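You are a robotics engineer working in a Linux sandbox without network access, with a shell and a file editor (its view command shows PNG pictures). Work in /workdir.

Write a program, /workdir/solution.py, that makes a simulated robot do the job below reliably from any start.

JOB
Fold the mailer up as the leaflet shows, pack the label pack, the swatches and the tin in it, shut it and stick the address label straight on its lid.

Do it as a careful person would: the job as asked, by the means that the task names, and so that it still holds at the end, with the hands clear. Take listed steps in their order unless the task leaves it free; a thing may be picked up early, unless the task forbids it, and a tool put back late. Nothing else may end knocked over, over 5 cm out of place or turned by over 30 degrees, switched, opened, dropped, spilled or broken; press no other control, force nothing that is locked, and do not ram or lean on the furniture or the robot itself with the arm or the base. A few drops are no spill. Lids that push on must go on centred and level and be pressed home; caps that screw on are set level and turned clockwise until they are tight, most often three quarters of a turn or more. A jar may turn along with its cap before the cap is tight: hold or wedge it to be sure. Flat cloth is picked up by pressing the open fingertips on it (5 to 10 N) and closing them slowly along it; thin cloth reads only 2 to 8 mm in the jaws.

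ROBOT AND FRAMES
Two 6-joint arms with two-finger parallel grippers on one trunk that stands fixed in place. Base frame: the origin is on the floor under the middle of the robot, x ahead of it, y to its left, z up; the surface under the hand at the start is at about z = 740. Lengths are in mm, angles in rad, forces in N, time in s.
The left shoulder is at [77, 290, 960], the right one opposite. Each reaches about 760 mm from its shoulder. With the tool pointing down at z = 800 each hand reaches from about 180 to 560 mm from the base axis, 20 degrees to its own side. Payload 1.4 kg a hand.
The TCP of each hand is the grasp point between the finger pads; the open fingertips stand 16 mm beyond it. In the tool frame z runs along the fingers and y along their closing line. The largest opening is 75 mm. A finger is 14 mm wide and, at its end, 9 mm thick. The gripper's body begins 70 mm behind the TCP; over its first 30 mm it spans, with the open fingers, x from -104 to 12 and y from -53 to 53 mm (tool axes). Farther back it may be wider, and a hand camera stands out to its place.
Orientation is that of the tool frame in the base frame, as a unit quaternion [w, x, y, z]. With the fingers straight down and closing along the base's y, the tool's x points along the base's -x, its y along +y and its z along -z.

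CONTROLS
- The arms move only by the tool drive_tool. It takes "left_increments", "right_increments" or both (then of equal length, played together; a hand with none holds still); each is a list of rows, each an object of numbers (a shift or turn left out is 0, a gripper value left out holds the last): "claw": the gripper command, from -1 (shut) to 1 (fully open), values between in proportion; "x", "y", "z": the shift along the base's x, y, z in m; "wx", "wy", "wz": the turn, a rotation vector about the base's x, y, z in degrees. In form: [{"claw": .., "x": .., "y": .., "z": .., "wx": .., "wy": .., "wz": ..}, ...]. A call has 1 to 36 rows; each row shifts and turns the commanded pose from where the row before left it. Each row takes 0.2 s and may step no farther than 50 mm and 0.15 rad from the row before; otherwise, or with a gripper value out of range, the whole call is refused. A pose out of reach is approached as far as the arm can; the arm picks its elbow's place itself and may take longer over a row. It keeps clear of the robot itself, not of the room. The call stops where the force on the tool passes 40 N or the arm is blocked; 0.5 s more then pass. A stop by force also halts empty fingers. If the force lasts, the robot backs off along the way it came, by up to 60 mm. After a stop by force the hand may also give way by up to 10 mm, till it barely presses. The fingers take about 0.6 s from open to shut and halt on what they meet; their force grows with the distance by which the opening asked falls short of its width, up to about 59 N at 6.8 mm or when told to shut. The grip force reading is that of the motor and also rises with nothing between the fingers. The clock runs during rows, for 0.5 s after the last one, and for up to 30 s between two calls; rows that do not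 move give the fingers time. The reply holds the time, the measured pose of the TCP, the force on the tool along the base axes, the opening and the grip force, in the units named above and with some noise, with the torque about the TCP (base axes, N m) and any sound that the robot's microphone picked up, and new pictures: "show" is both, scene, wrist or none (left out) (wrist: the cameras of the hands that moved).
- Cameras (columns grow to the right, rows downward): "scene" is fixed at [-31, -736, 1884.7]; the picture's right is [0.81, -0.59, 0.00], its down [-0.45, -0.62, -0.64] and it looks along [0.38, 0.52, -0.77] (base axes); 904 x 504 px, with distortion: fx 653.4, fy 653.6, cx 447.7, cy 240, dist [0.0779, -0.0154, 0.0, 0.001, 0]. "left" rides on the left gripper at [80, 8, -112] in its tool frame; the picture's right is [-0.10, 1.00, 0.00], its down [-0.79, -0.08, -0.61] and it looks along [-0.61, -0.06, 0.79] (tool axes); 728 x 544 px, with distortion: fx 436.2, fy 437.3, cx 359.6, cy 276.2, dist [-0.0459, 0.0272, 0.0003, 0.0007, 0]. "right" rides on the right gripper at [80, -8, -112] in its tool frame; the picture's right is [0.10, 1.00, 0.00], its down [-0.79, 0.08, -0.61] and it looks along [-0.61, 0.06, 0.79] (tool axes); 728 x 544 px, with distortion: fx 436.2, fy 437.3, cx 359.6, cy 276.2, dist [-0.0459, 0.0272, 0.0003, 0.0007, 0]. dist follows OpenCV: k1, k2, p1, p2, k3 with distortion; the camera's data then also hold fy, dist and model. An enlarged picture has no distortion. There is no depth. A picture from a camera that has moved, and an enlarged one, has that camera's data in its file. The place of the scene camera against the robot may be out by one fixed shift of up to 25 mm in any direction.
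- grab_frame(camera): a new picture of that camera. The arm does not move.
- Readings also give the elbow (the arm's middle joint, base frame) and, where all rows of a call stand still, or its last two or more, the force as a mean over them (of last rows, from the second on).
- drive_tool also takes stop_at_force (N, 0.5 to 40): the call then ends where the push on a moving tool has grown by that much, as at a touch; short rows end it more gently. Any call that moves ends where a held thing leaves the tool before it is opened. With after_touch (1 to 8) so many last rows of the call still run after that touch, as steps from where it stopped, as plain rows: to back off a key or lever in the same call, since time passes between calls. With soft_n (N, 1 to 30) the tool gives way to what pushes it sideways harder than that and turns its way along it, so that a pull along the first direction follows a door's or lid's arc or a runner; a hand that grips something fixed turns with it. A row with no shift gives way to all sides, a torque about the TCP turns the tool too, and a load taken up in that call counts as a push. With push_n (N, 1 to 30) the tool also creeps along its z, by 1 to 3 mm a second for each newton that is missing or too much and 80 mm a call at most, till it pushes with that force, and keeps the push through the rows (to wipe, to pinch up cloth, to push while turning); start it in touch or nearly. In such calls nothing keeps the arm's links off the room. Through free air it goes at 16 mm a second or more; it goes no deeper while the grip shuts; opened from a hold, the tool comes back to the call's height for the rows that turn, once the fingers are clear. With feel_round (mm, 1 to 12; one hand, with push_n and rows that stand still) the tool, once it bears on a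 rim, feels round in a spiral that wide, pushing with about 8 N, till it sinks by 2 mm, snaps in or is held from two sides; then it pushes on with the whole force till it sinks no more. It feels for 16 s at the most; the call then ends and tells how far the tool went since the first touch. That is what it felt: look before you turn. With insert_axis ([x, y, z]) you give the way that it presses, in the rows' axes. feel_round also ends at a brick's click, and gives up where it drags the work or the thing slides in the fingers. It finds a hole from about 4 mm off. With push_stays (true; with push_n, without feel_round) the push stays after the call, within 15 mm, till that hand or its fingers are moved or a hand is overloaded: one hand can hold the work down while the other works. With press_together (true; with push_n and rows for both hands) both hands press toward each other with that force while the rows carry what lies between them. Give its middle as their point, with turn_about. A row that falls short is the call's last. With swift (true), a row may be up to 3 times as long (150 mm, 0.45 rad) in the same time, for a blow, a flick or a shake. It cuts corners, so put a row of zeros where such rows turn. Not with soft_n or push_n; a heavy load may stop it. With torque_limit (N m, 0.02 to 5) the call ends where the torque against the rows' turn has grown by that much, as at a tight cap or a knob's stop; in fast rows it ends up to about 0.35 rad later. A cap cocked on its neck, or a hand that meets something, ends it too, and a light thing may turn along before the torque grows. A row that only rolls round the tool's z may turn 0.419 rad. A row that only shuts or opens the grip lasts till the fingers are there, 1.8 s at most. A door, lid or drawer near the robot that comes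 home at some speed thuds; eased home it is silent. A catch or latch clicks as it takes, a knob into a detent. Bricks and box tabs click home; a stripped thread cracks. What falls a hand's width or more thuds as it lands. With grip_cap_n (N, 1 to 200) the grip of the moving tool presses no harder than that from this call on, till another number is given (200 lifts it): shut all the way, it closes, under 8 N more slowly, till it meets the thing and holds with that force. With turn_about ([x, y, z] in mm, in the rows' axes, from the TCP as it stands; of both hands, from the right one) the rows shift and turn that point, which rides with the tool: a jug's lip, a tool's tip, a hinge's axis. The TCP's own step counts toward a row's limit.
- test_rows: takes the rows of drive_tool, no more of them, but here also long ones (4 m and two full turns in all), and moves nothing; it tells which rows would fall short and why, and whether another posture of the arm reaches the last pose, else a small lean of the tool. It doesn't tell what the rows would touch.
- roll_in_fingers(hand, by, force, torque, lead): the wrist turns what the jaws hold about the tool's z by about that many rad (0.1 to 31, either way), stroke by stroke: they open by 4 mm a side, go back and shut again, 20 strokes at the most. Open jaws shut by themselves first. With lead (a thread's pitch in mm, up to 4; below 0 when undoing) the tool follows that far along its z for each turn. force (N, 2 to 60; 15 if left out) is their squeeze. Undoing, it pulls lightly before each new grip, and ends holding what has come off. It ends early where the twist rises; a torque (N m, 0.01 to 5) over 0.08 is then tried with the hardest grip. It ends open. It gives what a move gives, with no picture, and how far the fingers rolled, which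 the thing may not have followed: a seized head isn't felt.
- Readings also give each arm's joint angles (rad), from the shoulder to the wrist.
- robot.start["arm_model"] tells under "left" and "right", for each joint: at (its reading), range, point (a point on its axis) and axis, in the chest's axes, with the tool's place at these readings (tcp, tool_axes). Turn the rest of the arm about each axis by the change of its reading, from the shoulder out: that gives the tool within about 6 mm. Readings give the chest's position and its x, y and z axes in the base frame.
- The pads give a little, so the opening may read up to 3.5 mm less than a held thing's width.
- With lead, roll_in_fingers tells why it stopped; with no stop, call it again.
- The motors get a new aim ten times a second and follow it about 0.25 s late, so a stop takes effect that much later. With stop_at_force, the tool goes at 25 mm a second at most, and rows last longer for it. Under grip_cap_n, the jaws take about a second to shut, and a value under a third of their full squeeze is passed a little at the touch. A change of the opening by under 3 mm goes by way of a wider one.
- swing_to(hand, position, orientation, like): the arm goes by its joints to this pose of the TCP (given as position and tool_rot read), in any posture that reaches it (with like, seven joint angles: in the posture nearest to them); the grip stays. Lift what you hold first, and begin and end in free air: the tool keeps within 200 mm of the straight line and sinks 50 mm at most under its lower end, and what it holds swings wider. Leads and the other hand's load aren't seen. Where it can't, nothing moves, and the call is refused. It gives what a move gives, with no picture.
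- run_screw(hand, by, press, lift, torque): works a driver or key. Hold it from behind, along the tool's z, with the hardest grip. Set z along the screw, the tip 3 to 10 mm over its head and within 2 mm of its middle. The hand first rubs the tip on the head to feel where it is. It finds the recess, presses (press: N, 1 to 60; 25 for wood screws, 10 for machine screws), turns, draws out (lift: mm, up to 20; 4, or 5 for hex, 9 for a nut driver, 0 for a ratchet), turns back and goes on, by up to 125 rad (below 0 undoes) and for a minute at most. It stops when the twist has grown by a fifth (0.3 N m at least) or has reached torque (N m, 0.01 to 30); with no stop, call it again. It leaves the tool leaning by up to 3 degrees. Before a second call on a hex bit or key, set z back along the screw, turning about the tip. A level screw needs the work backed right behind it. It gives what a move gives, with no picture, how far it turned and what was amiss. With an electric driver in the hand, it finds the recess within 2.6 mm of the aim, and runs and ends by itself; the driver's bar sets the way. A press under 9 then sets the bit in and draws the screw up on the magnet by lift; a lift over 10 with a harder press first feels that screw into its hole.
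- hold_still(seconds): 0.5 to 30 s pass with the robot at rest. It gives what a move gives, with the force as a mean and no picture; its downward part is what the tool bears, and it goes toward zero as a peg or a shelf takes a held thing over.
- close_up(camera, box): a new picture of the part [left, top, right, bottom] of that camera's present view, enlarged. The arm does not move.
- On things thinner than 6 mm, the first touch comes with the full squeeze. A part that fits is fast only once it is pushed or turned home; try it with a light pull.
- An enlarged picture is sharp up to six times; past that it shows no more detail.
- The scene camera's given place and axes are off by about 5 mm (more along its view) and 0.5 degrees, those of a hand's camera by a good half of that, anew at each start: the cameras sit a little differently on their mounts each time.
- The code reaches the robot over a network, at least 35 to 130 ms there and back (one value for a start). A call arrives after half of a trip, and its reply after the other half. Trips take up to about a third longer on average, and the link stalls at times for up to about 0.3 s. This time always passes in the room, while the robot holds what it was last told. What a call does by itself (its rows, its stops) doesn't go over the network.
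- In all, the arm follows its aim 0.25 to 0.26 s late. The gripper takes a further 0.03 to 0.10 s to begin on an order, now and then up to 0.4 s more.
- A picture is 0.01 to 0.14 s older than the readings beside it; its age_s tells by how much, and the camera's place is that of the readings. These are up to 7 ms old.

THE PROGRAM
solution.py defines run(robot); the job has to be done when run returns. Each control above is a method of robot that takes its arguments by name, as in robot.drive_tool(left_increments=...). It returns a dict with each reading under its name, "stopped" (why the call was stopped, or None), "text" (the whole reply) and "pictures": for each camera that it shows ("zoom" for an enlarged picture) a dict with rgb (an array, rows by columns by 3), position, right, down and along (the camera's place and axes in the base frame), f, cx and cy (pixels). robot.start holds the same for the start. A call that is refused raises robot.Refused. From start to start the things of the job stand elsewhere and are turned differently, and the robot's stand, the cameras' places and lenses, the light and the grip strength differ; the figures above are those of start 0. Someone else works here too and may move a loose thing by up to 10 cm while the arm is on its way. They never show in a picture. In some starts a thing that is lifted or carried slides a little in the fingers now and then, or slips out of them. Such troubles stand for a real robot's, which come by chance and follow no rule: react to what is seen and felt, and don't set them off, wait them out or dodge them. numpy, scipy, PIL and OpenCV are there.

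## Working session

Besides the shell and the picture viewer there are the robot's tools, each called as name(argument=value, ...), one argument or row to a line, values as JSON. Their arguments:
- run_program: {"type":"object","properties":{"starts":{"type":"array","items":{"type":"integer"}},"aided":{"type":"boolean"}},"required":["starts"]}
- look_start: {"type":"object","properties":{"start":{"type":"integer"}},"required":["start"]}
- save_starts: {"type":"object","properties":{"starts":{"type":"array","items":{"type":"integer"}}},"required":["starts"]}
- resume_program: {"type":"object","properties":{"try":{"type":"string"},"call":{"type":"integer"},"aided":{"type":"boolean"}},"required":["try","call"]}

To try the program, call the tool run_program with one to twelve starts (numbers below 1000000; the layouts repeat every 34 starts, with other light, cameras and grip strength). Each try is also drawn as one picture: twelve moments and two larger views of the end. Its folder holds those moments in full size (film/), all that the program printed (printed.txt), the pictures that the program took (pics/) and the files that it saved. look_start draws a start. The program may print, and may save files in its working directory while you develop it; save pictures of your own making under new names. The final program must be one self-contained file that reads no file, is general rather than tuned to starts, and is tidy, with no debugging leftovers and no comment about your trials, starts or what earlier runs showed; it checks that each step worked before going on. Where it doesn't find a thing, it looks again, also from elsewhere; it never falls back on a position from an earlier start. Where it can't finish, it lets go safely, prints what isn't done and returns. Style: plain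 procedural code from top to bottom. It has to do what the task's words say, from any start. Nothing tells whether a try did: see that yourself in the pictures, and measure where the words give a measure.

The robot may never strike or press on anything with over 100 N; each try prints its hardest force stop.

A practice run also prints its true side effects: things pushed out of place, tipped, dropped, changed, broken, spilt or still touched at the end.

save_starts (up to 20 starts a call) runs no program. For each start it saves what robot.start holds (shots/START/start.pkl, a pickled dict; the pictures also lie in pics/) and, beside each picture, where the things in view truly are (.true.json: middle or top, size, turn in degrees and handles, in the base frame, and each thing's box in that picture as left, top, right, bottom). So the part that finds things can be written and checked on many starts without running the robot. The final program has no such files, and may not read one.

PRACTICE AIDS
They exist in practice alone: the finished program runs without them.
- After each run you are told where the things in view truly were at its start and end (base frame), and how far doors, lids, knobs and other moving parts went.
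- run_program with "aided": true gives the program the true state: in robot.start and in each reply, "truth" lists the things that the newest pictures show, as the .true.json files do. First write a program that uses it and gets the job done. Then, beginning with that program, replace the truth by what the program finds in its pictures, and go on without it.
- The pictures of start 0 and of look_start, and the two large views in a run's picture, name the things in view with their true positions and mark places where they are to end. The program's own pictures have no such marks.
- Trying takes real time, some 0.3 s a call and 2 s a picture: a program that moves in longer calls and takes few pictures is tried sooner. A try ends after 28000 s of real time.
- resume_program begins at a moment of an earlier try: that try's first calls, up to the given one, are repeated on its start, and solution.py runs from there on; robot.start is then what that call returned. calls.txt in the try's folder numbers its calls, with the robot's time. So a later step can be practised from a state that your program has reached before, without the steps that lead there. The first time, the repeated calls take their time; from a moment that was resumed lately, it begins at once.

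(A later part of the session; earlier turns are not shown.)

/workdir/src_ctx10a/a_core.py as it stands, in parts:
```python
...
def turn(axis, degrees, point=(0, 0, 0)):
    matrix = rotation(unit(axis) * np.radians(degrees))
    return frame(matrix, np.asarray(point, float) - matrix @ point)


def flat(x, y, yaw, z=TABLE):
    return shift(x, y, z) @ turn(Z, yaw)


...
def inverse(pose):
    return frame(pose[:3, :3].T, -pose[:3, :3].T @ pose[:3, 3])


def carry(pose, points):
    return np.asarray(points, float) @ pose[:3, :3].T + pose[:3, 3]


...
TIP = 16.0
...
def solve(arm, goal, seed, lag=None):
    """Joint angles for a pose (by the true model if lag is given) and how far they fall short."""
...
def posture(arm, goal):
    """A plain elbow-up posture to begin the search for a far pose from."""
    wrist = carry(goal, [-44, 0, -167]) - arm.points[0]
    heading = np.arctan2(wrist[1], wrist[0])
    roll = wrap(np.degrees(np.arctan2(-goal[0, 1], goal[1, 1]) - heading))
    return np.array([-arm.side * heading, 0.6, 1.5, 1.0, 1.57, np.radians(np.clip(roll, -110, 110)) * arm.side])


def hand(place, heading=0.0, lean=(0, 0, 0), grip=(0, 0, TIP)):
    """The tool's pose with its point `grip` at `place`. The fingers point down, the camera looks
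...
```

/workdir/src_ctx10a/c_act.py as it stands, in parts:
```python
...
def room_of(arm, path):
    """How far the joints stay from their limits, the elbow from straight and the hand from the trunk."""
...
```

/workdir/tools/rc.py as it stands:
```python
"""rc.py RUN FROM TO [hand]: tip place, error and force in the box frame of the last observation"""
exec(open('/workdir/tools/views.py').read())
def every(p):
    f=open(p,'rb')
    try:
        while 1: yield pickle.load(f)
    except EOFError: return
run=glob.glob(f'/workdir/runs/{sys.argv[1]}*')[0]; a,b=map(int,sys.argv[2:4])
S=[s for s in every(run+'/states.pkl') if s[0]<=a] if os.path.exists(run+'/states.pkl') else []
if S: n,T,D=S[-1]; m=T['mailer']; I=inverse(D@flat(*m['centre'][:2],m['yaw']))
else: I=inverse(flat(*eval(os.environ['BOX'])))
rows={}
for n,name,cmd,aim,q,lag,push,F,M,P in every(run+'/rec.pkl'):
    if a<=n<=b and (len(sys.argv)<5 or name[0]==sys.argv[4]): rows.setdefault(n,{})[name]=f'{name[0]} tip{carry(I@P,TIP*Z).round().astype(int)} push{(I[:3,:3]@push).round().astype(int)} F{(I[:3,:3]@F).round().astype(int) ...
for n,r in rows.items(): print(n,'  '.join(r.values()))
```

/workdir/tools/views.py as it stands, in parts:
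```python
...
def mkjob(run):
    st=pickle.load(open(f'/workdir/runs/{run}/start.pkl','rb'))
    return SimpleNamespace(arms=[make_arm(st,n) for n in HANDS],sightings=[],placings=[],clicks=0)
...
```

run_program(
  starts=[4,12,30],
  aided=true,
)

```text
start 4: the program ran to its end; ended at 878 s after 567 calls; force stops 1, the hardest at 40 N; side effects: none; picture: runs/088_start4/film.png
truly, at the start (base frame, mm): mailer middle [426.0, 74.0, 741.0], turned 145.0 degrees; label pack middle [492.0, 424.0, 748.0], turned -172.0 degrees; mailer inside top [424.0, 71.0, 743.0], turned 145.0 degrees; swatches middle [351.0, 368.0, 748.0], turned -142.0 degrees; tin middle [315.0, -333.0, 748.0], turned -29.0 degrees; address label middle [476.0, -306.0, 815.0], turned -66.0 degrees; mailer right front ear middle [379.0, 217.0, 741.0], turned to -0.0 degrees (shut 90.0, open 0.0); mailer right wall top middle [291.0, 169.0, 741.0], turned to -0.0 degrees (shut 90.0, open 0.0); mailer right inner wall middle [263.0, 189.0, 741.0], turned to 0.0 degrees (shut 90.0, open 0.0); mailer right outer wall middle [320.0, 149.0, 741.0], turned to -0.0 degrees (shut 90.0, open 0.0); mailer right back ear middle [276.0, 71.0, 741.0], turned to 0.0 degrees (shut 90.0, open 0.0); mailer front wall middle [478.0, 148.0, 741.0], turned to 0.0 degrees (shut 90.0, open 0.0); label feeder middle [503.0, -294.0, 777.0], turned -66.0 degrees; mailer back wall middle [374.0, 0.0, 741.0], turned to -0.0 degrees (shut 90.0, open 0.0); mailer right lid wing middle [232.0, -10.0, 741.0], turned to 0.0 degrees (shut 90.0, open 0.0); mailer left front ear middle [577.0, 77.0, 741.0], turned to -0.0 degrees (shut 90.0, open 0.0)
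truly, at the end (base frame, mm): mailer middle [379.0, -5.0, 763.0], turned -88.0 degrees; label pack middle [292.0, 117.0, 748.0], turned -164.0 degrees; mailer inside top [384.0, -5.0, 763.0], turned -88.0 degrees; swatches middle [324.0, 90.0, 759.0], turned -154.0 degrees; tin middle [377.0, -54.0, 748.0], turned 32.0 degrees; address label middle [476.0, -306.0, 815.0], turned -66.0 degrees; mailer right wall top middle [401.0, -98.0, 826.0], turned to 84.3 degrees (shut 90.0, open 0.0); mailer right front ear middle [358.0, -100.0, 807.0], turned to 89.5 degrees (shut 90.0, open 0.0); mailer left wall top middle [395.0, 92.0, 820.0], turned to 87.4 degrees (shut 90.0, open 0.0); label feeder middle [503.0, -294.0, 777.0], turned -66.0 degrees; mailer left front ear middle [352.0, 90.0, 801.0], turned to 89.5 degrees (shut 90.0, open 0.0); mailer right outer wall middle [392.0, -103.0, 796.0], turned to 89.5 degrees (shut 90.0, open 0.0); mailer right inner wall middle [392.0, -95.0, 797.0], turned to 95.1 degrees (shut 90.0, open 0.0); mailer left outer wall middle [386.0, 94.0, 790.0], turned to 89.5 degrees (shut 90.0, open 0.0); mailer left inner wall middle [386.0, 87.0, 791.0], turned to 91.9 degrees (shut 90.0, open 0.0); mailer right back ear middle [469.0, -98.0, 775.0], turned to 89.1 degrees (shut 90.0, open 0.0)
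truly, parts that move: mailer right front ear turns from 90 (shut) to 0 (open) degrees: -0 at the start, -67.8 to 172 on the way, 89.5 at the end; mailer right wall top turns from 90 (shut) to 0 (open) degrees: -0 at the start, -0.1 to 85.8 on the way, 84.3 at the end; mailer right inner wall turns from 90 (shut) to 0 (open) degrees: 0 at the start, 0 to 127 on the way, 95.1 at the end; mailer right outer wall turns from 90 (shut) to 0 (open) degrees: -0 at the start, -0.2 to 90.5 on the way, 89.5 at the end; mailer right back ear turns from 90 (shut) to 0 (open) degrees: 0 at the start, 0 to 90.1 on the way, 89.1 at the end; mailer front wall turns from 90 (shut) to 0 (open) degrees: 0 at the start, 0 to 158.1 on the way, 85 at the end; mailer back wall turns from 90 (shut) to 0 (open) degrees: -0 at the start, -0.1 to 31.4 on the way, 17.8 at the end; mailer right lid wing turns from 90 (shut) to 0 (open) degrees: 0 at the start, 0 to 0.6 on the way, 0.3 at the end

start 12: the program ran to its end; ended at 951 s after 583 calls; force stops 0; side effects: none; picture: runs/088_start12/film.png
truly, at the start (base frame, mm): mailer middle [469.0, -168.0, 741.0], turned 42.0 degrees; label pack middle [487.0, 153.0, 748.0], turned 107.0 degrees; mailer inside top [466.0, -165.0, 743.0], turned 42.0 degrees; swatches middle [380.0, 249.0, 748.0], turned -143.0 degrees; tin middle [466.0, -524.0, 748.0], turned -5.0 degrees; address label middle [640.0, -390.0, 815.0], turned -70.0 degrees; mailer tuck flap middle [291.0, 27.0, 741.0], turned to -0.0 degrees (shut 90.0, open 0.0); mailer lid middle [348.0, -36.0, 741.0], turned to -0.0 degrees (shut 90.0, open 0.0); mailer left lid wing middle [266.0, -109.0, 741.0], turned to 0.0 degrees (shut 90.0, open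 0.0); mailer right lid wing middle [429.0, 39.0, 741.0], turned to 0.0 degrees (shut 90.0, open 0.0); mailer back wall middle [408.0, -101.0, 741.0], turned to -0.0 degrees (shut 90.0, open 0.0); mailer left back ear middle [319.0, -184.0, 741.0], turned to 0.0 degrees (shut 90.0, open 0.0); mailer right back ear middle [499.0, -21.0, 741.0], turned to 0.0 degrees (shut 90.0, open 0.0); mailer left inner wall middle [322.0, -302.0, 741.0], turned to 0.0 degrees (shut 90.0, open 0.0); mailer left outer wall middle [373.0, -256.0, 741.0], turned to -0.0 degrees (shut 90.0, open 0.0); mailer right outer wall middle [565.0, -81.0, 741.0], turned to -0.0 degrees (shut 90.0, open 0.0)
truly, at the end (base frame, mm): mailer middle [385.0, 5.0, 741.0], turned -96.0 degrees; label pack middle [382.0, 60.0, 751.0], turned 174.0 degrees; mailer inside top [389.0, 4.0, 743.0], turned -96.0 degrees; swatches middle [383.0, 0.0, 751.0], turned 175.0 degrees; tin middle [381.0, -53.0, 751.0], turned 40.0 degrees; address label middle [640.0, -390.0, 815.0], turned -70.0 degrees; mailer right lid wing middle [433.0, -107.0, 863.0], turned to 34.1 degrees (shut 90.0, open 0.0); mailer left lid wing middle [454.0, 104.0, 863.0], turned to 35.6 degrees (shut 90.0, open 0.0); mailer left wall top middle [395.0, 99.0, 805.0], turned to 83.7 degrees (shut 90.0, open 0.0); mailer right wall top middle [376.0, -90.0, 805.0], turned to 85.1 degrees (shut 90.0, open 0.0); mailer left front ear middle [361.0, 103.0, 772.0], turned to 89.5 degrees (shut 90.0, open 0.0); mailer left outer wall middle [395.0, 103.0, 773.0], turned to 89.6 degrees (shut 90.0, open 0.0); mailer left inner wall middle [394.0, 96.0, 774.0], turned to 95.6 degrees (shut 90.0, open 0.0); mailer right outer wall middle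 [375.0, -93.0, 773.0], turned to 89.5 degrees (shut 90.0, open 0.0); mailer right inner wall middle [376.0, -86.0, 774.0], turned to 94.3 degrees (shut 90.0, open 0.0); mailer left back ear middle [430.0, 96.0, 774.0], turned to 89.5 degrees (shut 90.0, open 0.0)
truly, parts that move: mailer tuck flap turns from 90 (shut) to 0 (open) degrees: -0 at the start, -0 to 145 on the way, 77.2 at the end; mailer lid turns from 90 (shut) to 0 (open) degrees: -0 at the start, -10.5 to 6.1 on the way, 0.5 at the end; mailer left lid wing turns from 90 (shut) to 0 (open) degrees: 0 at the start, -2.7 to 72.9 on the way, 35.6 at the end; mailer right lid wing turns from 90 (shut) to 0 (open) degrees: 0 at the start, -2.1 to 70.3 on the way, 34.1 at the end; mailer back wall turns from 90 (shut) to 0 (open) degrees: -0 at the start, -0.1 to 92.3 on the way, 83.8 at the end; mailer left back ear turns from 90 (shut) to 0 (open) degrees: 0 at the start, 0 to 172 on the way, 89.5 at the end; mailer right back ear turns from 90 (shut) to 0 (open) degrees: 0 at the start, 0 to 172 on the way, 89.6 at the end; mailer left inner wall turns from 90 (shut) to 0 (open) degrees: 0 at the start, -0.4 to 128.4 on the way, 95.6 at the end

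start 30: the program ran to its end; ended at 348 s after 200 calls; force stops 0; side effects: none; picture: runs/088_start30/film.png
truly, at the start (base frame, mm): mailer middle [466.0, -32.0, 741.0], turned 9.0 degrees; label pack middle [253.0, 518.0, 748.0], turned 10.0 degrees; mailer inside top [465.0, -28.0, 743.0], turned 9.0 degrees; swatches middle [242.0, 392.0, 748.0], turned -77.0 degrees; tin middle [322.0, -301.0, 748.0], turned 101.0 degrees; address label middle [476.0, -290.0, 815.0], turned -90.0 degrees; mailer left lid wing middle [330.0, 130.0, 741.0], turned to 0.0 degrees (shut 90.0, open 0.0); mailer tuck flap middle [427.0, 230.0, 741.0], turned to -0.0 degrees (shut 90.0, open 0.0); mailer lid middle [439.0, 146.0, 741.0], turned to -0.0 degrees (shut 90.0, open 0.0); mailer left front ear middle [359.0, -138.0, 741.0], turned to -0.0 degrees (shut 90.0, open 0.0); mailer left wall top middle [303.0, -56.0, 741.0], turned to 0.0 degrees (shut 90.0, open 0.0); mailer left inner wall middle [269.0, -61.0, 741.0], turned to 0.0 degrees (shut 90.0, open 0.0); mailer left outer wall middle [337.0, -51.0, 741.0], turned to -0.0 degrees (shut 90.0, open 0.0); mailer left back ear middle [333.0, 38.0, 741.0], turned to 0.0 degrees (shut 90.0, open 0.0); mailer back wall middle [453.0, 58.0, 741.0], turned to -0.0 degrees (shut 90.0, open 0.0); mailer front wall middle [479.0, -121.0, 741.0], turned to 0.0 degrees (shut 90.0, open 0.0)
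truly, at the end (base frame, mm): mailer middle [413.0, -29.0, 741.0], turned 4.0 degrees; label pack middle [343.0, 517.0, 748.0], turned 38.0 degrees; mailer inside top [413.0, -25.0, 743.0], turned 4.0 degrees; swatches middle [242.0, 392.0, 748.0], turned -77.0 degrees; tin middle [322.0, -301.0, 748.0], turned 101.0 degrees; address label middle [476.0, -290.0, 815.0], turned -90.0 degrees; mailer tuck flap middle [396.0, 235.0, 742.0], turned to 0.3 degrees (shut 90.0, open 0.0); label feeder middle [506.0, -290.0, 777.0], turned -90.0 degrees; mailer lid middle [402.0, 150.0, 742.0], turned to -0.0 degrees (shut 90.0, open 0.0); mailer left lid wing middle [292.0, 144.0, 742.0], turned to 0.2 degrees (shut 90.0, open 0.0); mailer left front ear middle [298.0, -124.0, 751.0], turned to 0.2 degrees (shut 90.0, open 0.0); mailer front wall middle [419.0, -117.0, 752.0], turned to 19.0 degrees (shut 90.0, open 0.0); mailer right lid wing middle [512.0, 158.0, 742.0], turned to 0.2 degrees (shut 90.0, open 0.0); mailer back wall middle [407.0, 62.0, 742.0], turned to 0.0 degrees (shut 90.0, open 0.0); mailer left back ear middle [287.0, 53.0, 742.0], turned to 0.2 degrees (shut 90.0, open 0.0); mailer left outer wall middle [283.0, -37.0, 742.0], turned to 0.1 degrees (shut 90.0, open 0.0)
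truly, parts that move: mailer left lid wing turns from 90 (shut) to 0 (open) degrees: 0 at the start, 0 to 0.3 on the way, 0.2 at the end; mailer tuck flap turns from 90 (shut) to 0 (open) degrees: -0 at the start, -0 to 0.3 on the way, 0.3 at the end; mailer lid turns from 90 (shut) to 0 (open) degrees: -0 at the start, -0 to -0 on the way, -0 at the end; mailer left front ear turns from 90 (shut) to 0 (open) degrees: -0 at the start, -0 to 0.2 on the way, 0.2 at the end; mailer left wall top turns from 90 (shut) to 0 (open) degrees: 0 at the start, 0 to 0 on the way, -0 at the end; mailer left inner wall turns from 90 (shut) to 0 (open) degrees: 0 at the start, 0 to 0 on the way, -0 at the end; mailer left outer wall turns from 90 (shut) to 0 (open) degrees: -0 at the start, -0 to 0.2 on the way, 0.1 at the end; mailer left back ear turns from 90 (shut) to 0 (open) degrees: 0 at the start, 0 to 0.3 on the way, 0.2 at the end
```

```bash
cd /workdir; ./l3 14 170 088_start30; echo; ./l3 8 170 088_start12; echo; ./l3 200 150 088_start4 | grep -A24 'CHECKPOINT c'
```

```text
[94 174s] ==> F=19 box=[413, -29],4
[103 190s] over177 r:tip[50 -14 2] err[-11 -7 -20] F[-5 -6 13] w0 F=19 box=[413, -29],4
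[110 200s] ==> F=19 box=[413, -29],4
[119 217s] over178 r:tip[47 -11 2] err[-14 -5 -18] F[-5 -6 15] w0 F=19 box=[413, -29],4
[126 226s] ==> F=19 box=[413, -29],4
[135 243s] over178 r:tip[48 -14 1] err[-13 -9 -17] F[-4 -5 17] w0 F=19 box=[413, -29],4
[142 252s] ==> F=19 box=[413, -29],4
[155 275s] ==> F=19 box=[413, -29],4
[169 298s] ==> F=19 box=[413, -29],4
[184 323s] ==> F=19 box=[413, -29],4
[199 348s] ==> F=19 box=[413, -29],4
[199 348s] CHECKPOINT b call 199
[199 348s] EXC Trouble('the right hand cannot reach [565 -43 826]') [('run', "else: STAGES(job,'abcdefg')"), ('STAGES', "globals()['stage_'+c](job); SAVE(job,c)"), ('stag
[200 348s] F=19 box=[413, -29],4

[559 918s] 133 l:tip[-75 74 127] err[-0 0 -4] F[0 3 2] w2 r:tip[21 86 155 ] err[3 5 -3 ] F[2 -7 6] w60 B=84 L=6 T=134 lI=96 box=[380, 2, 750],-93,t8
[561 920s] squeezed l:tip[-76 74 128 ] err[-1 0 -4 ] F[-1 0 5] w2 r:tip[18 68 158 ] err[0 -4 6] F[0 -3 0] w18 B=84 L=1 T=145 lI=96 box=[385, 3, 743],-94,t2
[568 930s] ==> lI=96 box=[385, 3],-94
[574 938s] gripped l:tip[-121 73 130 ] err[-0 1 -1] F[0 1 -0] w2 r:tip[120 71 131] err[-0 -0 -0] F[-0 2 0 ] w2 lI=96 box=[384, 3],-95
[576 942s] bent l:tip[-98 38 132] err[-1 -1 -1] F[-4 -2 -1] w2 r:tip[96 36 132] err[-0 -3 -2] F[3 -1 -0] w2 T=76 lI=96 lW=73 rW=70 box=[382, 7],-95
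[582 950s] ==> lI=96 lW=36 rW=34 box=[385, 5],-96
[582 950s] EXC Trouble('the left hand cannot reach [477 176 914]') [('run', "else: STAGES(job,'abcdefg')"), ('STAGES', "globals()['stage_'+c](job); SAVE(job,c)"), ('stage
[583 950s] lI=96 lW=36 rW=34 box=[385, 5],-96

[364 603s] CHECKPOINT c call 364
[371 613s] 34 l:tip[-96 67 43] err[-1 -11 -3] F[-0 -0 10] w2 F=85 B=31 lP=1 lI=22 box=[360, 50],-100
[384 633s] 64 r:tip[115 28 14] err[20 -23 -32] F[-2 1 -0] w0 F=84 B=12 lI=22 rbe=31 rI=22 box=[358, 53, 754],-105,t12
[393 650s] 91 l:tip[-94 28 38] err[0 -1 4] F[-0 -0 7] w2 F=84 B=30 lO=1 lP=1 lI=22 box=[358, 51],-103
[398 653s] ==> F=84 B=30 lO=1 lP=1 lI=22 box=[358, 51],-103
[407 673s] ~ stopped in row 6 (right hand): the held thing left the tool
[411 676s] rolled r:tip[86 37 25] err[-3 -6 -4] F[-0 -0 3] w19 l:tip[-96 38 38 ] err[-2 -2 3] F[-0 1 8] w2 lP=1 lI=22 rP=40 rI=127 box=[362, 52],-100
[414 679s] set r:tip[93 41 16] err[-2 -3 -2 ] F[0 -1 10] w18 lI=22 rP=51 rI=124 box=[360, 49],-99
[416 681s] 32 r:tip[90 36 8 ] err[-6 -8 -8] F[4 -3 32] w8 B=25 rP=57 rI=122 box=[362, 61],-101
[417 682s] ~ heard: click, click
[420 684s] 32 r:tip[91 35 3] err[-4 -9 -12] F[-0 -2 31] w14 B=25 box=[362, 61],-101
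[427 694s] ==> F=85 B=19 box=[362, 60, 744],-101,t2
[434 710s] rolled l:tip[-83 36 24] err[7 -7 -5] F[1 -1 5] w19 r:tip[101 33 11] err[-4 -6 -5] F[-2 -0 7] w17 lP=38 lI=129 box=[366, 51],-104
[436 711s] set l:tip[-85 39 15 ] err[10 -5 -3 ] F[1 -6 16] w20 lP=51 lI=121 box=[366, 51],-104
[437 713s] ~ stopped in row 3 (left hand): the force on the tool passed its limit at 40 N (the readings are from after the stop)
[441 715s] 32 l:tip[-82 42 16] err[0 0 -0] F[-2 -0 3 ] w9 lP=68 lI=112 box=[369, 49],-103
[442 717s] ~ heard: click, click
[443 717s] set l:tip[-90 40 11] err[5 -5 -6] F[2 -5 13] w25 lP=81 lI=100 box=[368, 49],-103
[445 719s] 34 l:tip[-87 32 1] err[8 -12 -14] F[0 -1 32] w9 lP=81 lI=100 box=[368, 49],-103
[449 723s] 34 l:tip[-89 32 0] err[6 -12 -15] F[2 -0 31] w15 box=[368, 49],-103
[459 738s] ==> F=85 box=[372, 49, 760],-102,t19
[459 738s] CHECKPOINT d call 459
[473 754s] ==> box=[380, -2, 759],-91,t17
[500 788s] in l:tip[-44 -8 8] err[-2 -5 -2] F[2 1 0] w44 F=84 B=18 box=[449, -111, 759],-83,t17
[522 820s] in l:tip[26 1 61] err[26 4 50] F[-2 -6 19] w41 F=84 B=18 box=[454, -132],-76
```

```bash
cd /workdir; ./l3 200 170 088_start30 | head -8; python3 tools/rc.py 088_start30 94 104 r | cut -c1-110; echo; ./l3 200 170 088_start12 | sed -n '1,14p'; python3 tools/rc.py 088_start4 364 386 | cut -c1-100 | grep -v 'push\[0 0 0\].* tip\[ *-*[0-9]* *-*[0-9]* *2[0-9][0-9]' | tail -32
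```

```text
[46 64s] survey 21 0.51 edge 192 first [400 -25] 0 0 second [375 70] -100
[54 101s] park label pack [242 514 740 ] [332 512 740] -15
[63 114s] ==> box=[466, -32],9
[72 128s] ==> box=[413, -25],3
[72 128s] CHECKPOINT a call 72
[83 151s] ==> F=9 box=[413, -27],3
[94 174s] ==> F=19 box=[413, -29],4
[103 190s] over177 r:tip[50 -14 2] err[-11 -7 -20] F[-5 -6 13] w0 F=19 box=[413, -29],4
95 r tip[ -83 -246  213] push[0 0 0] F[ 1 -1  1] dq[ -1 -21  11 -11  -2 -10]
96 r tip[ -83 -246  212] push[0 0 0] F[2 0 1] dq[ -1 -21  12 -11  -2 -10]
97 r tip[ -83 -246  212] push[0 0 0] F[2 0 0] dq[ -2 -21  13 -11  -2 -11]
98 r tip[  60 -136   74] push[0 0 0] F[-4 -1  0] dq[ -7  -5  25 -15   2 -27]
99 r tip[  60 -133   31] push[0 0 0] F[-2 -1 11] dq[ -5 -21  -2  32  -1  12]
100 r tip[  60 -132   30] push[0 0 0] F[-3 -1 14] dq[ -5 -44  -8  58  -1  19]
101 r tip[ 58 -74  57] push[0 4 2] F[ 2  1 -1] dq[ 16 -12   4   2 -49  24]
102 r tip[ 51 -14   3] push[  0   6 -16] F[-5 -7 14] dq[  4  30  16   7  33 -12]
104 r tip[ 63 -78 118] push[0 0 0] F[ 0  1 -1] dq[  1  -2   8 -16 -11  -4]

[46 68s] survey 19 0.56 edge 288 first [400 -25] 0 25 second [385 -40] -94
[56 108s] park label pack [477 156 740 ] [512 332 740] 0
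[68 126s] park swatches [369 251 740 ] [368 332 740] 0
[77 137s] ==> box=[469, -168],42
[86 155s] ==> lfe=1 lbe=1 box=[400, -36],0
[86 155s] CHECKPOINT a call 86
[99 180s] ==> F=12 lfe=1 lbe=1 box=[400, -38],0
[114 208s] ==> F=20 lfe=1 lbe=1 box=[399, -41],0
[126 229s] over153 r:tip[61 -20 23] err[-0 -13 -0] F[-5 -12 20] w0 F=147 lfe=-26 lbe=1 rfe=-26 box=[400, -40],0
[128 230s] more163 r:tip[61 -17 17] err[-0 -10 -6 ] F[-2 -8 19] w0 F=157 lfe=-62 lbe=1 rfe=-60 box=[400, -40],0
[135 240s] ==> F=82 lfe=-31 lbe=1 rfe=-28 box=[400, -40],0
[148 260s] over164 r:tip[62 -17 16] err[0 -12 -4] F[-3 -8 21] w0 F=157 lfe=-64 lbe=1 rfe=-59 box=[400, -40],0
[155 269s] ==> F=87 lfe=-32 lbe=1 rfe=-29 box=[400, -40],0
[169 293s] ==> F=87 lfe=-32 rfe=-29 box=[392, -41],-94
369 l tip[-94 100  26] push[ 0  0 -4] F[ 0 -3  4] dq[ 4 -1  6 -7  2  3]  r tip[330  26 212] push[0 0
370 l tip[-97  68  43] push[ 0  0 -7] F[ 0  0 10] dq[  2 -17  -4  78  -4   7]  r tip[330  26 212] pu
372 l tip[-97  68  43] push[ 0  0 -7] F[0 1 6] dq[  4 -19   5  62   1   7]  r tip[95 79 95] push[0 0
373 l tip[-97  68  43] push[ 0  0 -7] F[0 1 7] dq[  4 -19   5  62   1   7]  r tip[101  82  45] push[
374 l tip[-97  68  43] push[ 0  0 -7] F[1 1 7] dq[  4 -19   5  62   1   7]  r tip[99 81 39] push[0 0
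375 l tip[-97  68  43] push[ 0  0 -7] F[0 2 7] dq[  4 -19   5  62   1   7]  r tip[90 74 40] push[0 0
376 l tip[-97  68  43] push[ 0  0 -7] F[0 2 6] dq[  4 -19   5  62   1   7]  r tip[91 73 41] push[0 0
377 l tip[-97  68  43] push[ 0  0 -7] F[-1  1  7] dq[  4 -19   5  62   1   7]  r tip[95 77 43] push[
378 l tip[-97  68  43] push[ 0  0 -7] F[1 0 7] dq[  4 -19   5  62   1   7]  r tip[95 77 43] push[0 0
379 l tip[-97  68  43] push[ 0  0 -7] F[0 0 6] dq[  4 -19   5  62   1   7]  r tip[96 78 43] push[ 0 
380 l tip[-96  71  46] push[0 0 0] F[1 1 2] dq[  3 -21   9  41  -1   6]  r tip[96 79 43] push[ 0  0 
381 l tip[-92  82 126] push[0 0 0] F[ 0  0 -1] dq[  5  -5  -2 -13   2  -4]  r tip[97 79 43] push[ 0 
382 l tip[-225  -68  213] push[0 0 0] F[0 0 0] dq[  4 -16   3 -14  11  30]  r tip[97 79 43] push[ 0 
383 l tip[-222  -71  214] push[0 0 0] F[ 1  0 -2] dq[  3 -17   2   6  -2   1]  r tip[116  28  14] pu
385 l tip[-93  48  97] push[0 0 0] F[ 0 -3  0] dq[  3   2   5  -2  -9 -17]  r tip[115  30  15] push[
386 l tip[-94  49  44] push[0 0 0] F[0 0 1] dq[ 5  0  0  4  5 11]  r tip[115  30  15] push[ 0  0 -7]
```

```bash
cd /workdir; ./l3 200 130 088_start4 | sed -n '1,40p' | grep -B100 'CHECKPOINT c' | sed -E 's/ F\[[^]]*\]//'; grep -E 'rbe' runs/088_start4/log.txt | sed -E 's/^(\[[0-9]+) .*(rbe.[-0-9]+).*/\1 \2/' | tr '\n' ' '; cat tools/dry.py
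```

```text
[46 64s] survey 21 0.47 edge 248 first [400 85] 180 0 second [365 70] -100
[55 101s] park swatches [346 369 740 ] [332 396 740] 0
[64 111s] ==> box=[426, 74],145
[73 126s] ==> box=[417, 94],179
[82 140s] ==> box=[400, 82],179
[82 140s] CHECKPOINT a call 82
[96 166s] ==> F=13 box=[400, 84],179
[110 188s] ==> F=21 box=[400, 86],179
[125 211s] over151 l:tip[-57 -23 23 ] err[4 -17 -0] w0 F=146 lfe=-21 rfe=-21 box=[400, 86],179
[127 212s] more158 l:tip[-57 -21 19] err[4 -15 -4] w0 F=151 lfe=-41 rfe=-41 box=[400, 86],179
[129 213s] more166 l:tip[-57 -19 14] err[4 -13 -9] w0 F=158 lfe=-62 rfe=-68 box=[400, 86],179
[136 222s] ==> F=84 lfe=-30 rfe=-32 box=[401, 86],179
[154 249s] ==> F=84 lfe=-30 lbe=1 box=[368, 64],-101
[154 249s] CHECKPOINT b call 154
[167 272s] ==> F=84 lfe=-30 lbe=1 rI=12 box=[367, 61],-101
[180 297s] ==> F=84 lfe=-30 lbe=1 rI=22 box=[366, 58],-100
[191 319s] ==> F=84 lfe=-30 lbe=1 lP=1 lI=13 rI=22 box=[366, 59],-100
[202 341s] ==> F=84 lfe=-30 lbe=1 lP=1 lI=22 rI=22 box=[367, 60],-100
[213 365s] ==> F=84 lfe=-30 lbe=1 lP=1 lI=22 rI=22 box=[366, 57],-100
[227 392s] ==> F=84 lfe=-30 lP=1 lI=22 rI=22 box=[366, 53],-100
[241 418s] ==> F=84 lfe=-30 lP=1 lI=22 rI=22 box=[366, 49],-101
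[254 443s] ==> F=84 lfe=-30 lP=1 lI=22 rI=22 box=[365, 44],-101
[264 461s] over180 r:tip[54 86 6] err[5 1 -10] w0 F=84 lfe=-30 lP=1 rbe=42 box=[365, 44],-101
[271 471s] ==> F=84 lfe=-30 lP=1 lI=22 rI=22 box=[365, 44],-101
[282 493s] ==> F=84 lfe=-30 lbe=16 lP=1 lI=22 rI=22 box=[365, 44],-101
[297 515s] ==> F=84 lfe=-30 lbe=23 lP=1 lI=22 rI=22 box=[365, 46],-101
[309 533s] over171 l:tip[-49 84 12] err[-0 -0 -4] w0 F=84 lbe=172 rfe=-32 rbe=42 box=[365, 46],-101
[316 542s] ==> F=84 lfe=-30 lP=1 lI=22 rI=22 box=[365, 46],-101
[328 558s] 50 r:tip[132 -45 9] err[5 -6 -6] w0 F=88 lfe=-30 lP=1 lI=22 rfe=44 rbe=42 rI=22 box=[368, 43],-102
[330 561s] 130 r:tip[86 -62 9] err[8 -2 -6] w60 F=88 lfe=-30 lP=1 lI=22 rfe=131 rI=22 box=[370, 45],-101
[332 563s] squeezed r:tip[74 -53 12] err[2 3 -3] w6 F=89 lfe=-30 lP=1 lI=22 rfe=172 rbe=42 rI=22 box=[369, 46],-101
[340 572s] ==> F=84 lfe=-30 lP=1 lI=22 rI=22 box=[369, 45],-101
[352 589s] 50 l:tip[-128 -43 14] err[-1 -4 -1] w0 F=89 lfe=44 lP=1 lI=22 rI=22 box=[375, 44],-101
[354 591s] 130 l:tip[-81 -61 14] err[-2 -0 -1] w60 F=89 lfe=144 lP=1 lI=22 rI=22 box=[375, 43],-102
[356 593s] squeezed l:tip[-73 -51 17] err[-1 5 1] w6 F=89 lfe=172 lP=1 lI=22 rI=22 box=[373, 45],-100
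[364 603s] ==> F=85 lP=1 lI=22 rI=22 box=[373, 45],-100
[364 603s] CHECKPOINT c call 364
[264 rbe=42 [271 rbe~42 [282 rbe~42 [297 rbe~42 [309 rbe=42 [316 rbe~42 [328 rbe=42 [330 rbe~42 [332 rbe=42 [340 rbe~42 [352 rbe~42 [354 rbe~42 [356 rbe~42 [364 rbe~42 [371 rbe~42 [384 rbe=31 [393 rbe~31 [398 rbe~31 [411 rbe=90 [414 rbe=90 [416 rbe=90 [420 rbe=89 [427 rbe=89 [434 rbe=89 [436 rbe=89 [441 rbe=89 [443 rbe=89 [445 rbe=89 [449 rbe=89 [459 rbe~89 [473 rbe=89 [500 rbe~89 [522 rbe~89 [544 rbe=89 [553 rbe=89 [566 rbe=89 [567 rbe=89 """Kinematic dry run of solution.py: reach, joint limits, table and hand-hand clearance."""
import sys,pickle,json,os,copy,numpy as np
from scipy.spatial import cKDTree
s=int(sys.argv[1]) if len(sys.argv)>1 else 7
G={'__name__':'sol'};exec(compile(open('/workdir/solution.py').read(),'solution.py','exec'),G);globals().update({k:v for k,v in G.items() if not k.startswith('__')})
st=pickle.load(open(f'/workdir/shots/{s}/start.pkl','rb'))
st['truth']=json.load(open(f'/workdir/shots/{s}/pics/000_scene.true.json'))['things']
def cloud(a,q,w):
    T,ax,pt=chain(a,q);P=[]
    for b in gripper_blocks(w):
        for i in range(len(b)):
            for j in range(i): P.append(np.linspace(b[i],b[j],7))
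    P=[np.c_[carry(T,np.vstack(P)),np.zeros(sum(map(len,P)))]]
    def cap(p,q,r): P.append(np.c_[np.linspace(p,q,10),np.full(10,r)])
    cap(carry(T,[-44,0,-110]),carry(T,[-44,0,-175]),30);cap(carry(T,[0,0,-120]),carry(T,[80,0,-120]),8);cap(carry(T,[82,0,-120]),carry(T,[83,0,-120]),20)
    wc=carry(T,[-44,0,-167]);o=unit(np.cross(ax[3],unit(pt[3]-wc)));o*=np.sign(o@(pt[4]-wc))
    cap(wc,wc+o*62,35);cap(wc,pt[3],38);cap(pt[3],pt[2]+Z*40,40);cap(pt[2],pt[1],42)
    return np.vstack(P)
class Mock:
    class Refused(Exception): pass
    def __init__(m):
        m.start=st;m.a={h:make_arm(st,h) for h in HANDS};m.q={h:m.a[h].zero.copy() for h in HANDS};m.c={h:m.a[h].zero.copy() for h in HANDS};m.T={h:m.a[h].tool.copy() for h in HANDS};m.w={h:75. for h in HANDS};m.t=0;m.n=0;m.hist=[]
    def rep(m,**k):
        r={'stopped':None,'text':'','time':m.t,'pictures':{}}
        for h in HANDS:
            T=chain(m.a[h],m.q[h])[0];x,y,z,w=Rotation.from_matrix(T[:3,:3]).as_quat()
            r.update({h+'_position':list(T[:3,3]),h+'_tool_rot':[w,x,y,z],h+'_joint angles':list(np.insert(m.q[h],2,0)),h+'_width':m.w[h],h+'_wrist_force':[0,0,0],h+'_grasp_force':0,h+'_moment':[0,0,0]})
        r.update(k);return r
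    def sync(m):
        job=G.get('DRYJOB')
        if job:
            for a in job.arms: m.q[a.name]=a.joints.copy();m.c[a.name]=a.command.copy();m.T[a.name]=chain(a,a.command)[0];m.w[a.name]=a.opening
            G['DRYJOB']=None
    def swing_to(m,hand,position,orientation): m.sync();m.T[hand]=chain(m.a[hand],m.q[hand])[0];return m.rep()
    def drive_tool(m,**k):
        import traceback;fn='/'.join(f.name for f in traceback.extract_stack() if f.name not in('<module>','run','move','send','g','drive_tool','swing'));m.sync();n=len(k.get('left_increments') or k.get('right_increments'));dm=999;zm=999;lim=''
        for i in range(n):
            for h in HANDS:
                if h+'_increments' in k:
                    r=k[h+'_increments'][i];T=m.T[h];m.T[h]=T=frame(rotation(np.radians([r['wx'],r['wy'],r['wz']]))@T[:3,:3],T[:3,3]+1000*np.array([r['x'],r['y'],r['z']]));m.w[h]=(r['claw']+1)*37.5
                    m.c[h],e=solve(m.a[h],T,m.c[h]);m.q[h]=np.clip(m.q[h],m.c[h]-FRICTION[1],m.c[h]+FRICTION[0])
                    mg=np.minimum(m.c[h]-m.a[h].limits[:,0],m.a[h].limits[:,1]-m.c[h]);mg[2]=min(m.c[h][2]-0.35,3.05-m.c[h][2])
                    if mg.min()<0.08: lim=f' LIMIT {h} j{mg.argmin()+1} {mg.min():.2f}'
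            m.t+=.2
            if i%2==0 or i==n-1:
                A,B=[cloud(m.a[h],m.q[h],m.w[h]) for h in HANDS]
                A2,B2=A[::3],B[::3];D=(np.linalg.norm(A2[:,None,:3]-B2[None,:,:3],axis=2)-A2[:,None,3]-B2[None,:,3]);d=D.min()
                if d<dm: dm=d;ij=np.unravel_index(D.argmin(),D.shape);wh=' '.join(str(np.round(carry(inverse(chain(m.a[h],m.q[h])[0]),C[k,:3])).astype(int)) for h,C,k in zip(HANDS,(A2,B2),ij))
                for h,C in zip(HANDS,(A,B)):
                    body=np.linalg.norm(C[:,:3]-chain(m.a[h],m.q[h])[0][:3,3],axis=1)>50
                    zm=min(zm,(C[body,2]-C[body,3]).min()-740)
                    pl=((C[:,0]-C[:,3]<140)&(C[:,2]-C[:,3]<905)&(C[:,2]+C[:,3]>850))[:-10]
                    if pl.any(): lim+=' PLATE'
        m.t+=.6
        if dm<24 or (zm<8 and 'pinch_up' not in fn) or lim: G['LOG'](f'!! {fn} hands {dm:.0f} {wh if dm<24 else str()} table {zm:.0f}{lim[:30]}')
        return m.rep()
    def hold_still(m,**k): return m.rep()
    def grab_frame(m,camera): return {'text':'','pictures':{camera:dict(st['pictures'][camera],rgb=st['pictures'][camera]['rgb']*0)}}
    def close_up(m,camera,box): return {'text':'','pictures':{'zoom':dict(st['pictures'][camera],rgb=st['pictures'][camera]['rgb']*0)}}
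os.makedirs('/tmp/dry',exist_ok=True);os.chdir('/tmp/dry');os.system('rm -f /tmp/dry/*')
_L=G['LOAD']
def L2(robot,path):
    job=_L(robot,path);G['DRYJOB']=job;robot.a={a.name:a for a in job.arms};robot.sync();return job
G['LOAD']=L2;G['DRY']=True;G['STIFFNESS']=STIFFNESS*1e6
m=Mock()
try: G['run'](m)
finally:
    os.system("grep '!!' log.txt | cut -c1-150 | tail -30; tail -1 log.txt | cut -c1-60");print('time',round(m.t))
```

```bash
cd /workdir; cat tools/rc.py; python3 tools/rc.py 088_start4 205 210 r | cut -c1-100; echo; python3 tools/rc.py 088_start4 274 279 l | cut -c1-100; echo;  python3 tools/rc.py 088_start12 200 260 r | cut -c1-100 | grep -B2 -A1 -E 'push\[ *0 +0 +-(12|22)' | head -30; grep -E '^\[(213|227|241|254) ' runs/088_start4/log.txt; sed -n '206,210p' runs/088_start4/calls.txt | cut -c1-220
```

```text
"""rc.py RUN FROM TO [hand]: tip place, error and force in the box frame of the last observation"""
exec(open('/workdir/tools/views.py').read())
def every(p):
    f=open(p,'rb')
    try:
        while 1: yield pickle.load(f)
    except EOFError: return
run=glob.glob(f'/workdir/runs/{sys.argv[1]}*')[0]; a,b=map(int,sys.argv[2:4])
S=[s for s in every(run+'/states.pkl') if s[0]<=a] if os.path.exists(run+'/states.pkl') else []
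if S: n,T,D=S[-1]; m=T['mailer']; I=inverse(D@flat(*m['centre'][:2],m['yaw']))
else: I=inverse(flat(*eval(os.environ['BOX'])))
rows={}
for n,name,cmd,aim,q,lag,push,F,M,P in every(run+'/rec.pkl'):
    if a<=n<=b and (len(sys.argv)<5 or name[0]==sys.argv[4]): rows.setdefault(n,{})[name]=f'{name[0]} tip{carry(I@P,TIP*Z).round().astype(int)} push{(I[:3,:3]@push).round().astype(int)} F{(I[:3,:3]@F).round().astype(int)} dq{((q-aim)*1e3).round().astype(int)}'
for n,r in rows.items(): print(n,'  '.join(r.values()))
205 r tip[123  83   4] push[  0   0 -12] F[-2 -1 14] dq[  3  -1  18 -14  11   2]
206 r tip[125  83   3] push[  0   0 -12] F[ 2 -3 18] dq[ 5  2 17 -8 29  2]
207 r tip[114  82  18] push[  0   0 -22] F[ 0 -2 21] dq[  0  12  10 -14 -14   9]
208 r tip[117  87 100] push[0 0 0] F[ 0 -1 -1] dq[  1 -14  24 -15  27   7]
209 r tip[346  31 209] push[0 0 0] F[0 1 1] dq[ -3 -15  14 -10  17   9]
210 r tip[344  33 210] push[0 0 0] F[-1  2  2] dq[ -4 -17  16 -17   3 -15]

274 l tip[-120   84    1] push[  0   0 -12] F[ 2 -1 14] dq[ 5  8  1 -5 14  8]
275 l tip[-121   84    0] push[  0   0 -12] F[ 0  1 17] dq[ 3  8  2 -4 18  8]
276 l tip[-114   84   17] push[  0   0 -22] F[-1  2 18] dq[  1  20   2 -16  -1   4]
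277 l tip[-114   89  101] push[0 0 0] F[ 0 -1 -1] dq[ 8 -7  0 -8 30  5]
278 l tip[-227  -66  214] push[0 0 0] F[0 2 2] dq[  3 -14  -5   1  18  23]
279 l tip[-225  -63  215] push[0 0 0] F[-1  2  2] dq[  2 -14  -3  -5  -4  -1]

221 r tip[117  84  15] push[0 0 0] F[ 1 -3  0] dq[  0   2 -12   9   3   5]
222 r tip[118  83  14] push[0 0 0] F[-1  3 -1] dq[ 0  1 -4  6  7  5]
223 r tip[119  81   0] push[  0   0 -12] F[-1 -1 15] dq[  1   4  10 -10   9   8]
224 r tip[123  81  -1] push[  0   0 -12] F[ 1  1 16] dq[-4  8  8 -3 18  8]
225 r tip[114  81  16] push[  0   0 -22] F[ 1  0 21] dq[-3 20  0 -6  0 11]
226 r tip[115  86  93] push[0 0 0] F[ 0  0 -2] dq[  0  -8  24 -25  28   4]
--
232 r tip[119  80  71] push[0 0 0] F[ 1 -3  0] dq[  0   4   9  -6  -6 -18]
233 r tip[119  81  13] push[0 0 0] F[0 1 1] dq[ 0 -3  6 -3  0  8]
234 r tip[121  81   0] push[  0   0 -12] F[-1  1 13] dq[ 1  7  6 -8 16  9]
235 r tip[124  81   0] push[  0   0 -12] F[ 1  1 14] dq[-1  7  5 -2 26 10]
236 r tip[116  81  15] push[  0   0 -22] F[ 1 -1 20] dq[ -3  25 -12   2   2  11]
237 r tip[117  88  94] push[0 0 0] F[ 0  1 -1] dq[ -3   2  -6 -11  28   5]
[213 365s] ==> F=84 lfe=-30 lbe=1 lP=1 lI=22 rfe~-32 rI=22 box=[366, 57, 742],-100,t0
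[227 392s] ==> F=84 lfe=-30 lP=1 lI=22 rfe~-32 rI=22 box=[366, 53, 742],-100,t0
[241 418s] ==> F=84 lfe=-30 lP=1 lI=22 rfe~-32 rI=22 box=[366, 49, 742],-101,t0
[254 443s] ==> F=84 lfe=-30 lP=1 lI=22 rfe~-32 rI=22 box=[365, 44, 741],-101,t0
206 354.2 s drive_tool
207 357.0 s drive_tool
208 358.8 s drive_tool
209 363.6 s drive_tool
210 364.9 s hold_still
```

```bash
cd /workdir; cat > /tmp/p.py <<'E'
exec(open('/workdir/tools/views.py').read())
def every(p):
    f=open(p,'rb')
    try:
        while 1: yield pickle.load(f)
    except EOFError: return
for run in sys.argv[1:]:
    run=glob.glob(f'/workdir/runs/{run}*')[0]; S=list(every(run+'/states.pkl')); R=list(every(run+'/rec.pkl'))
    for k,(n,name,cmd,aim,q,lag,push,F,M,P) in enumerate(R):
        if abs(push[2]+22)<.01 and abs(P[2,2])<.9 and abs(P[2,1])>.4:
            own=[r for r in R if r[1]==name and r[0] in(n-2,n-1)]
            b=[s for s in S if s[0]<n][-1]; a=[s for s in S if s[0]>n][0]; m=b[1]['mailer']; I=inverse(b[2]@flat(*m['centre'][:2],m['yaw']))
            ch={k_:(b[1][k_]['now'],v['now']) for k_,v in a[1].items() if 'now' in v and k_ in b[1] and v['now']-b[1][k_]['now']>2}
            o=''
            for r in own:
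                T=I@r[-1]; t=carry(T,TIP*Z); y=T[:3,1]; out=np.array([np.sign(t[0]),0,0]) if abs(y[0])>.7 else -Y; y=y*np.sign(y@out)
                o+=f' out{t@out:.0f} z{t[2]:.1f} tilt{np.degrees(np.arcsin(y[2])):.1f} M{np.round(r[8]@(I[:3,:3].T@np.cross(out,Z)),2):.2f}|'
            T=I@P; print(run[-7:],n,name[0],o,f'z{carry(T,TIP*Z)[2]:.0f} lean{np.degrees(np.arccos(-own[0][-1][2,2])):.0f}',list(ch.values()))
E
python3 /tmp/p.py 088_start4 088_start12 088_start30 081
```

```text
_start4 90 l  out89 z1.4 tilt-2.8 M0.57| out93 z0.6 tilt-1.9 M-0.05| z19 lean3 [(0.0, 12.9)]
_start4 104 l  out89 z1.4 tilt-2.6 M0.63| out92 z0.7 tilt-1.8 M-0.33| z19 lean3 [(12.9, 20.8)]
_start4 161 r  out199 z2.8 tilt-2.5 M0.60| out202 z2.2 tilt-1.7 M-0.26| z21 lean10 [(-0.0, 12.1)]
_start4 174 r  out198 z2.7 tilt-2.2 M0.59| out199 z2.2 tilt-1.7 M-0.48| z20 lean11 [(12.1, 22.0)]
_start4 185 l  out196 z0.3 tilt-2.2 M0.24| out197 z0.5 tilt-1.8 M-0.38| z23 lean2 [(0.0, 12.7)]
_start4 196 l  out196 z0.8 tilt-2.3 M0.46| out197 z0.3 tilt-1.8 M-0.48| z21 lean2 [(12.7, 22.1)]
_start4 207 r  out123 z3.6 tilt-2.5 M0.48| out125 z2.9 tilt-1.5 M-0.32| z18 lean28 []
_start4 221 r  out123 z3.3 tilt-1.8 M0.22| out124 z3.0 tilt-1.6 M-0.31| z18 lean29 []
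_start4 235 r  out121 z4.0 tilt-2.3 M0.53| out123 z3.0 tilt-1.5 M-0.39| z17 lean28 []
_start4 248 r  out122 z3.2 tilt-1.8 M0.29| out124 z3.2 tilt-1.3 M-0.41| z12 lean29 []
_start4 276 l  out120 z0.6 tilt-2.2 M0.30| out121 z0.5 tilt-2.0 M-0.44| z17 lean10 [(0.6, 15.6)]
_start4 291 l  out121 z0.8 tilt-2.3 M0.44| out126 z0.9 tilt-1.5 M-0.32| z15 lean10 [(15.6, 22.8)]
start12 93 r  out90 z0.6 tilt-2.6 M0.60| out93 z-0.6 tilt-1.7 M-0.32| z18 lean3 [(0.3, 12.3)]
start12 108 r  out90 z0.8 tilt-3.0 M0.60| out93 z-0.4 tilt-1.9 M-0.09| z18 lean3 [(12.3, 20.4)]
start12 176 r  out196 z0.5 tilt-2.5 M0.59| out199 z-0.0 tilt-1.7 M-0.20| z21 lean2 [(-0.0, 12.5)]
start12 189 r  out196 z0.7 tilt-2.5 M0.72| out201 z-0.0 tilt-1.7 M-0.36| z19 lean3 [(12.5, 23.0)]
start12 200 l  out197 z1.4 tilt-2.2 M0.54| out198 z0.9 tilt-1.8 M-0.31| z21 lean11 [(-0.0, 11.4)]
start12 211 l  out198 z1.3 tilt-2.2 M0.42| out200 z1.5 tilt-1.6 M-0.40| z19 lean10 [(11.4, 20.5)]
start12 225 r  out121 z0.4 tilt-2.5 M0.51| out125 z-0.6 tilt-1.9 M-0.25| z16 lean10 [(0.5, 14.0)]
start12 236 r  out122 z0.2 tilt-2.2 M0.40| out125 z0.2 tilt-1.5 M-0.35| z15 lean10 [(14.0, 21.5)]
start12 265 l  out122 z1.7 tilt-2.3 M0.26| out125 z1.4 tilt-1.8 M-0.37| z16 lean28 []
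start12 276 l  out121 z2.1 tilt-2.4 M0.37| out126 z1.6 tilt-1.4 M-0.35| z15 lean28 []
start12 287 l  out122 z0.9 tilt-2.1 M0.28| out124 z1.5 tilt-1.5 M-0.40| z14 lean20 []
start12 298 l  out120 z1.3 tilt-2.1 M0.27| out124 z1.2 tilt-1.6 M-0.29| z14 lean20 [(1.1, 28.7)]
start30 77 r  out91 z0.9 tilt-2.0 M0.37| out91 z0.7 tilt-1.8 M-0.46| z15 lean2 [(0.0, 9.2)]
start30 88 r  out90 z0.6 tilt-2.0 M0.53| out91 z0.4 tilt-1.8 M-0.48| z19 lean2 [(9.2, 19.0)]
start22 117 l  out89 z1.9 tilt-2.7 M0.55| out92 z1.1 tilt-1.8 M-0.23| z19 lean3 [(0.0, 11.9)]
start22 128 l  out91 z1.4 tilt-2.0 M0.49| out91 z1.1 tilt-1.8 M-0.46| z20 lean2 [(11.9, 20.6)]
start22 191 r  out197 z0.6 tilt-2.2 M0.58| out199 z0.2 tilt-1.9 M-0.24| z21 lean2 [(-0.0, 8.5)]
start22 204 r  out196 z1.1 tilt-2.9 M0.72| out199 z0.2 tilt-1.7 M-0.13| z20 lean3 [(8.5, 17.0)]
start22 215 l  out197 z1.4 tilt-2.0 M0.45| out198 z0.8 tilt-1.6 M-0.22| z23 lean2 [(0.0, 12.3)]
start22 226 l  out196 z1.3 tilt-1.9 M0.30| out197 z1.0 tilt-1.6 M-0.46| z21 lean2 [(12.3, 23.9)]
start22 240 r  out120 z2.2 tilt-2.8 M0.53| out123 z1.5 tilt-1.9 M-0.24| z17 lean20 [(0.6, 14.5)]
start22 253 r  out120 z2.4 tilt-2.8 M0.51| out124 z1.3 tilt-2.0 M-0.22| z16 lean19 [(14.5, 22.7)]
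start22 281 l  out121 z2.7 tilt-2.2 M0.44| out123 z2.0 tilt-1.8 M-0.22| z18 lean20 [(0.3, 14.5)]
start22 296 l  out120 z2.5 tilt-2.6 M0.55| out124 z2.0 tilt-2.0 M-0.39| z17 lean20 [(14.5, 21.7)]
```

```bash
cd /workdir; cat > /tmp/f.py <<'E'
exec(open('/workdir/tools/views.py').read())
job=mkjob('081_start22'); L,R=job.arms
def rm(box,lean,angle,v=85):
    out=X;across=np.cross(out,Z);edge=np.array([149.3,v,0]);span=60
    pose=box@turn(across,-3,edge)@hand(edge-out*span/2,90,-Y*lean)
    inner=-np.sign(hand((0,0,0),90)[:3,1]@out); pivot=carry(pose,(0,inner*33,TIP))
    p=[pose,turn(box[:3,:3]@across,angle+3,pivot)@pose]
    j,s=solve(R,p[1],posture(R,p[1]))
    return room_of(R,p),j
for cx,cy,yaw in((365,57,-100),(365,57,-90),(340,57,-100),(340,57,-90),(385,0,-94),(385,0,-84),(365,0,-94),(385,-40,-94),(410,0,-90)):
    print(cx,cy,yaw,[[round(float(rm(flat(cx,cy,yaw),l,a,v)[0]),2) for l in(0,10,15,20,28)] for a,v in((35,85),(35,76),(28,76))],rm(flat(cx,cy,yaw),15,35)[1])
E
python3 /tmp/f.py
```

```text
365 57 -100 [[-1.55, -1.04, -1.12, 0.09, 0.36], [-1.49, -1.64, -0.78, 0.15, 0.36], [-1.02, 0.12, 0.27, 0.4, 0.59]] [0.7 1.5 0.3 1.5 2.2 0.9]
365 57 -90 [[-1.52, -0.99, -1.0, 0.09, 0.44], [-1.56, -0.9, -0.16, 0.17, 0.49], [-1.39, -0.03, 0.24, 0.43, 0.67]] [0.7 1.6 0.1 1.5 2.2 0.7]
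340 57 -100 [[-1.39, -1.0, 0.08, 0.21, 0.39], [-1.33, -0.82, 0.1, 0.22, 0.4], [-0.79, 0.23, 0.34, 0.45, 0.61]] [0.8 1.3 0.8 1.5 2.1 1. ]
340 57 -90 [[-1.55, -0.99, 0.07, 0.3, 0.57], [-1.49, -0.8, 0.16, 0.34, 0.57], [-1.03, 0.25, 0.4, 0.54, 0.76]] [0.8 1.3 0.7 1.4 2.2 0.8]
385 0 -94 [[-1.52, -0.07, 0.22, 0.42, 0.68], [-1.46, 0.06, 0.3, 0.46, 0.71], [-0.93, 0.33, 0.5, 0.64, 0.87]] [0.6 1.2 0.9 1.3 2.2 0.7]
385 0 -84 [[-1.11, -0.16, 0.21, 0.44, 0.73], [-1.34, 0.02, 0.3, 0.51, 0.78], [-1.21, 0.26, 0.47, 0.65, 0.89]] [0.6 1.2 0.8 1.2 2.2 0.5]
365 0 -94 [[-1.67, 0.18, 0.34, 0.49, 0.73], [-1.68, 0.21, 0.36, 0.5, 0.73], [0.1, 0.41, 0.54, 0.68, 0.86]] [0.6 1.1 1.  1.2 2.2 0.7]
385 -40 -94 [[-1.53, 0.29, 0.46, 0.62, 0.78], [-0.96, 0.32, 0.48, 0.63, 0.78], [0.17, 0.49, 0.64, 0.78, 0.88]] [0.6 1.1 1.1 1.1 2.2 0.6]
410 0 -90 [[-1.18, -0.88, -0.12, 0.23, 0.56], [-1.13, -1.11, 0.04, 0.31, 0.61], [-0.97, 0.02, 0.3, 0.5, 0.76]] [0.6 1.4 0.5 1.4 2.2 0.6]
```

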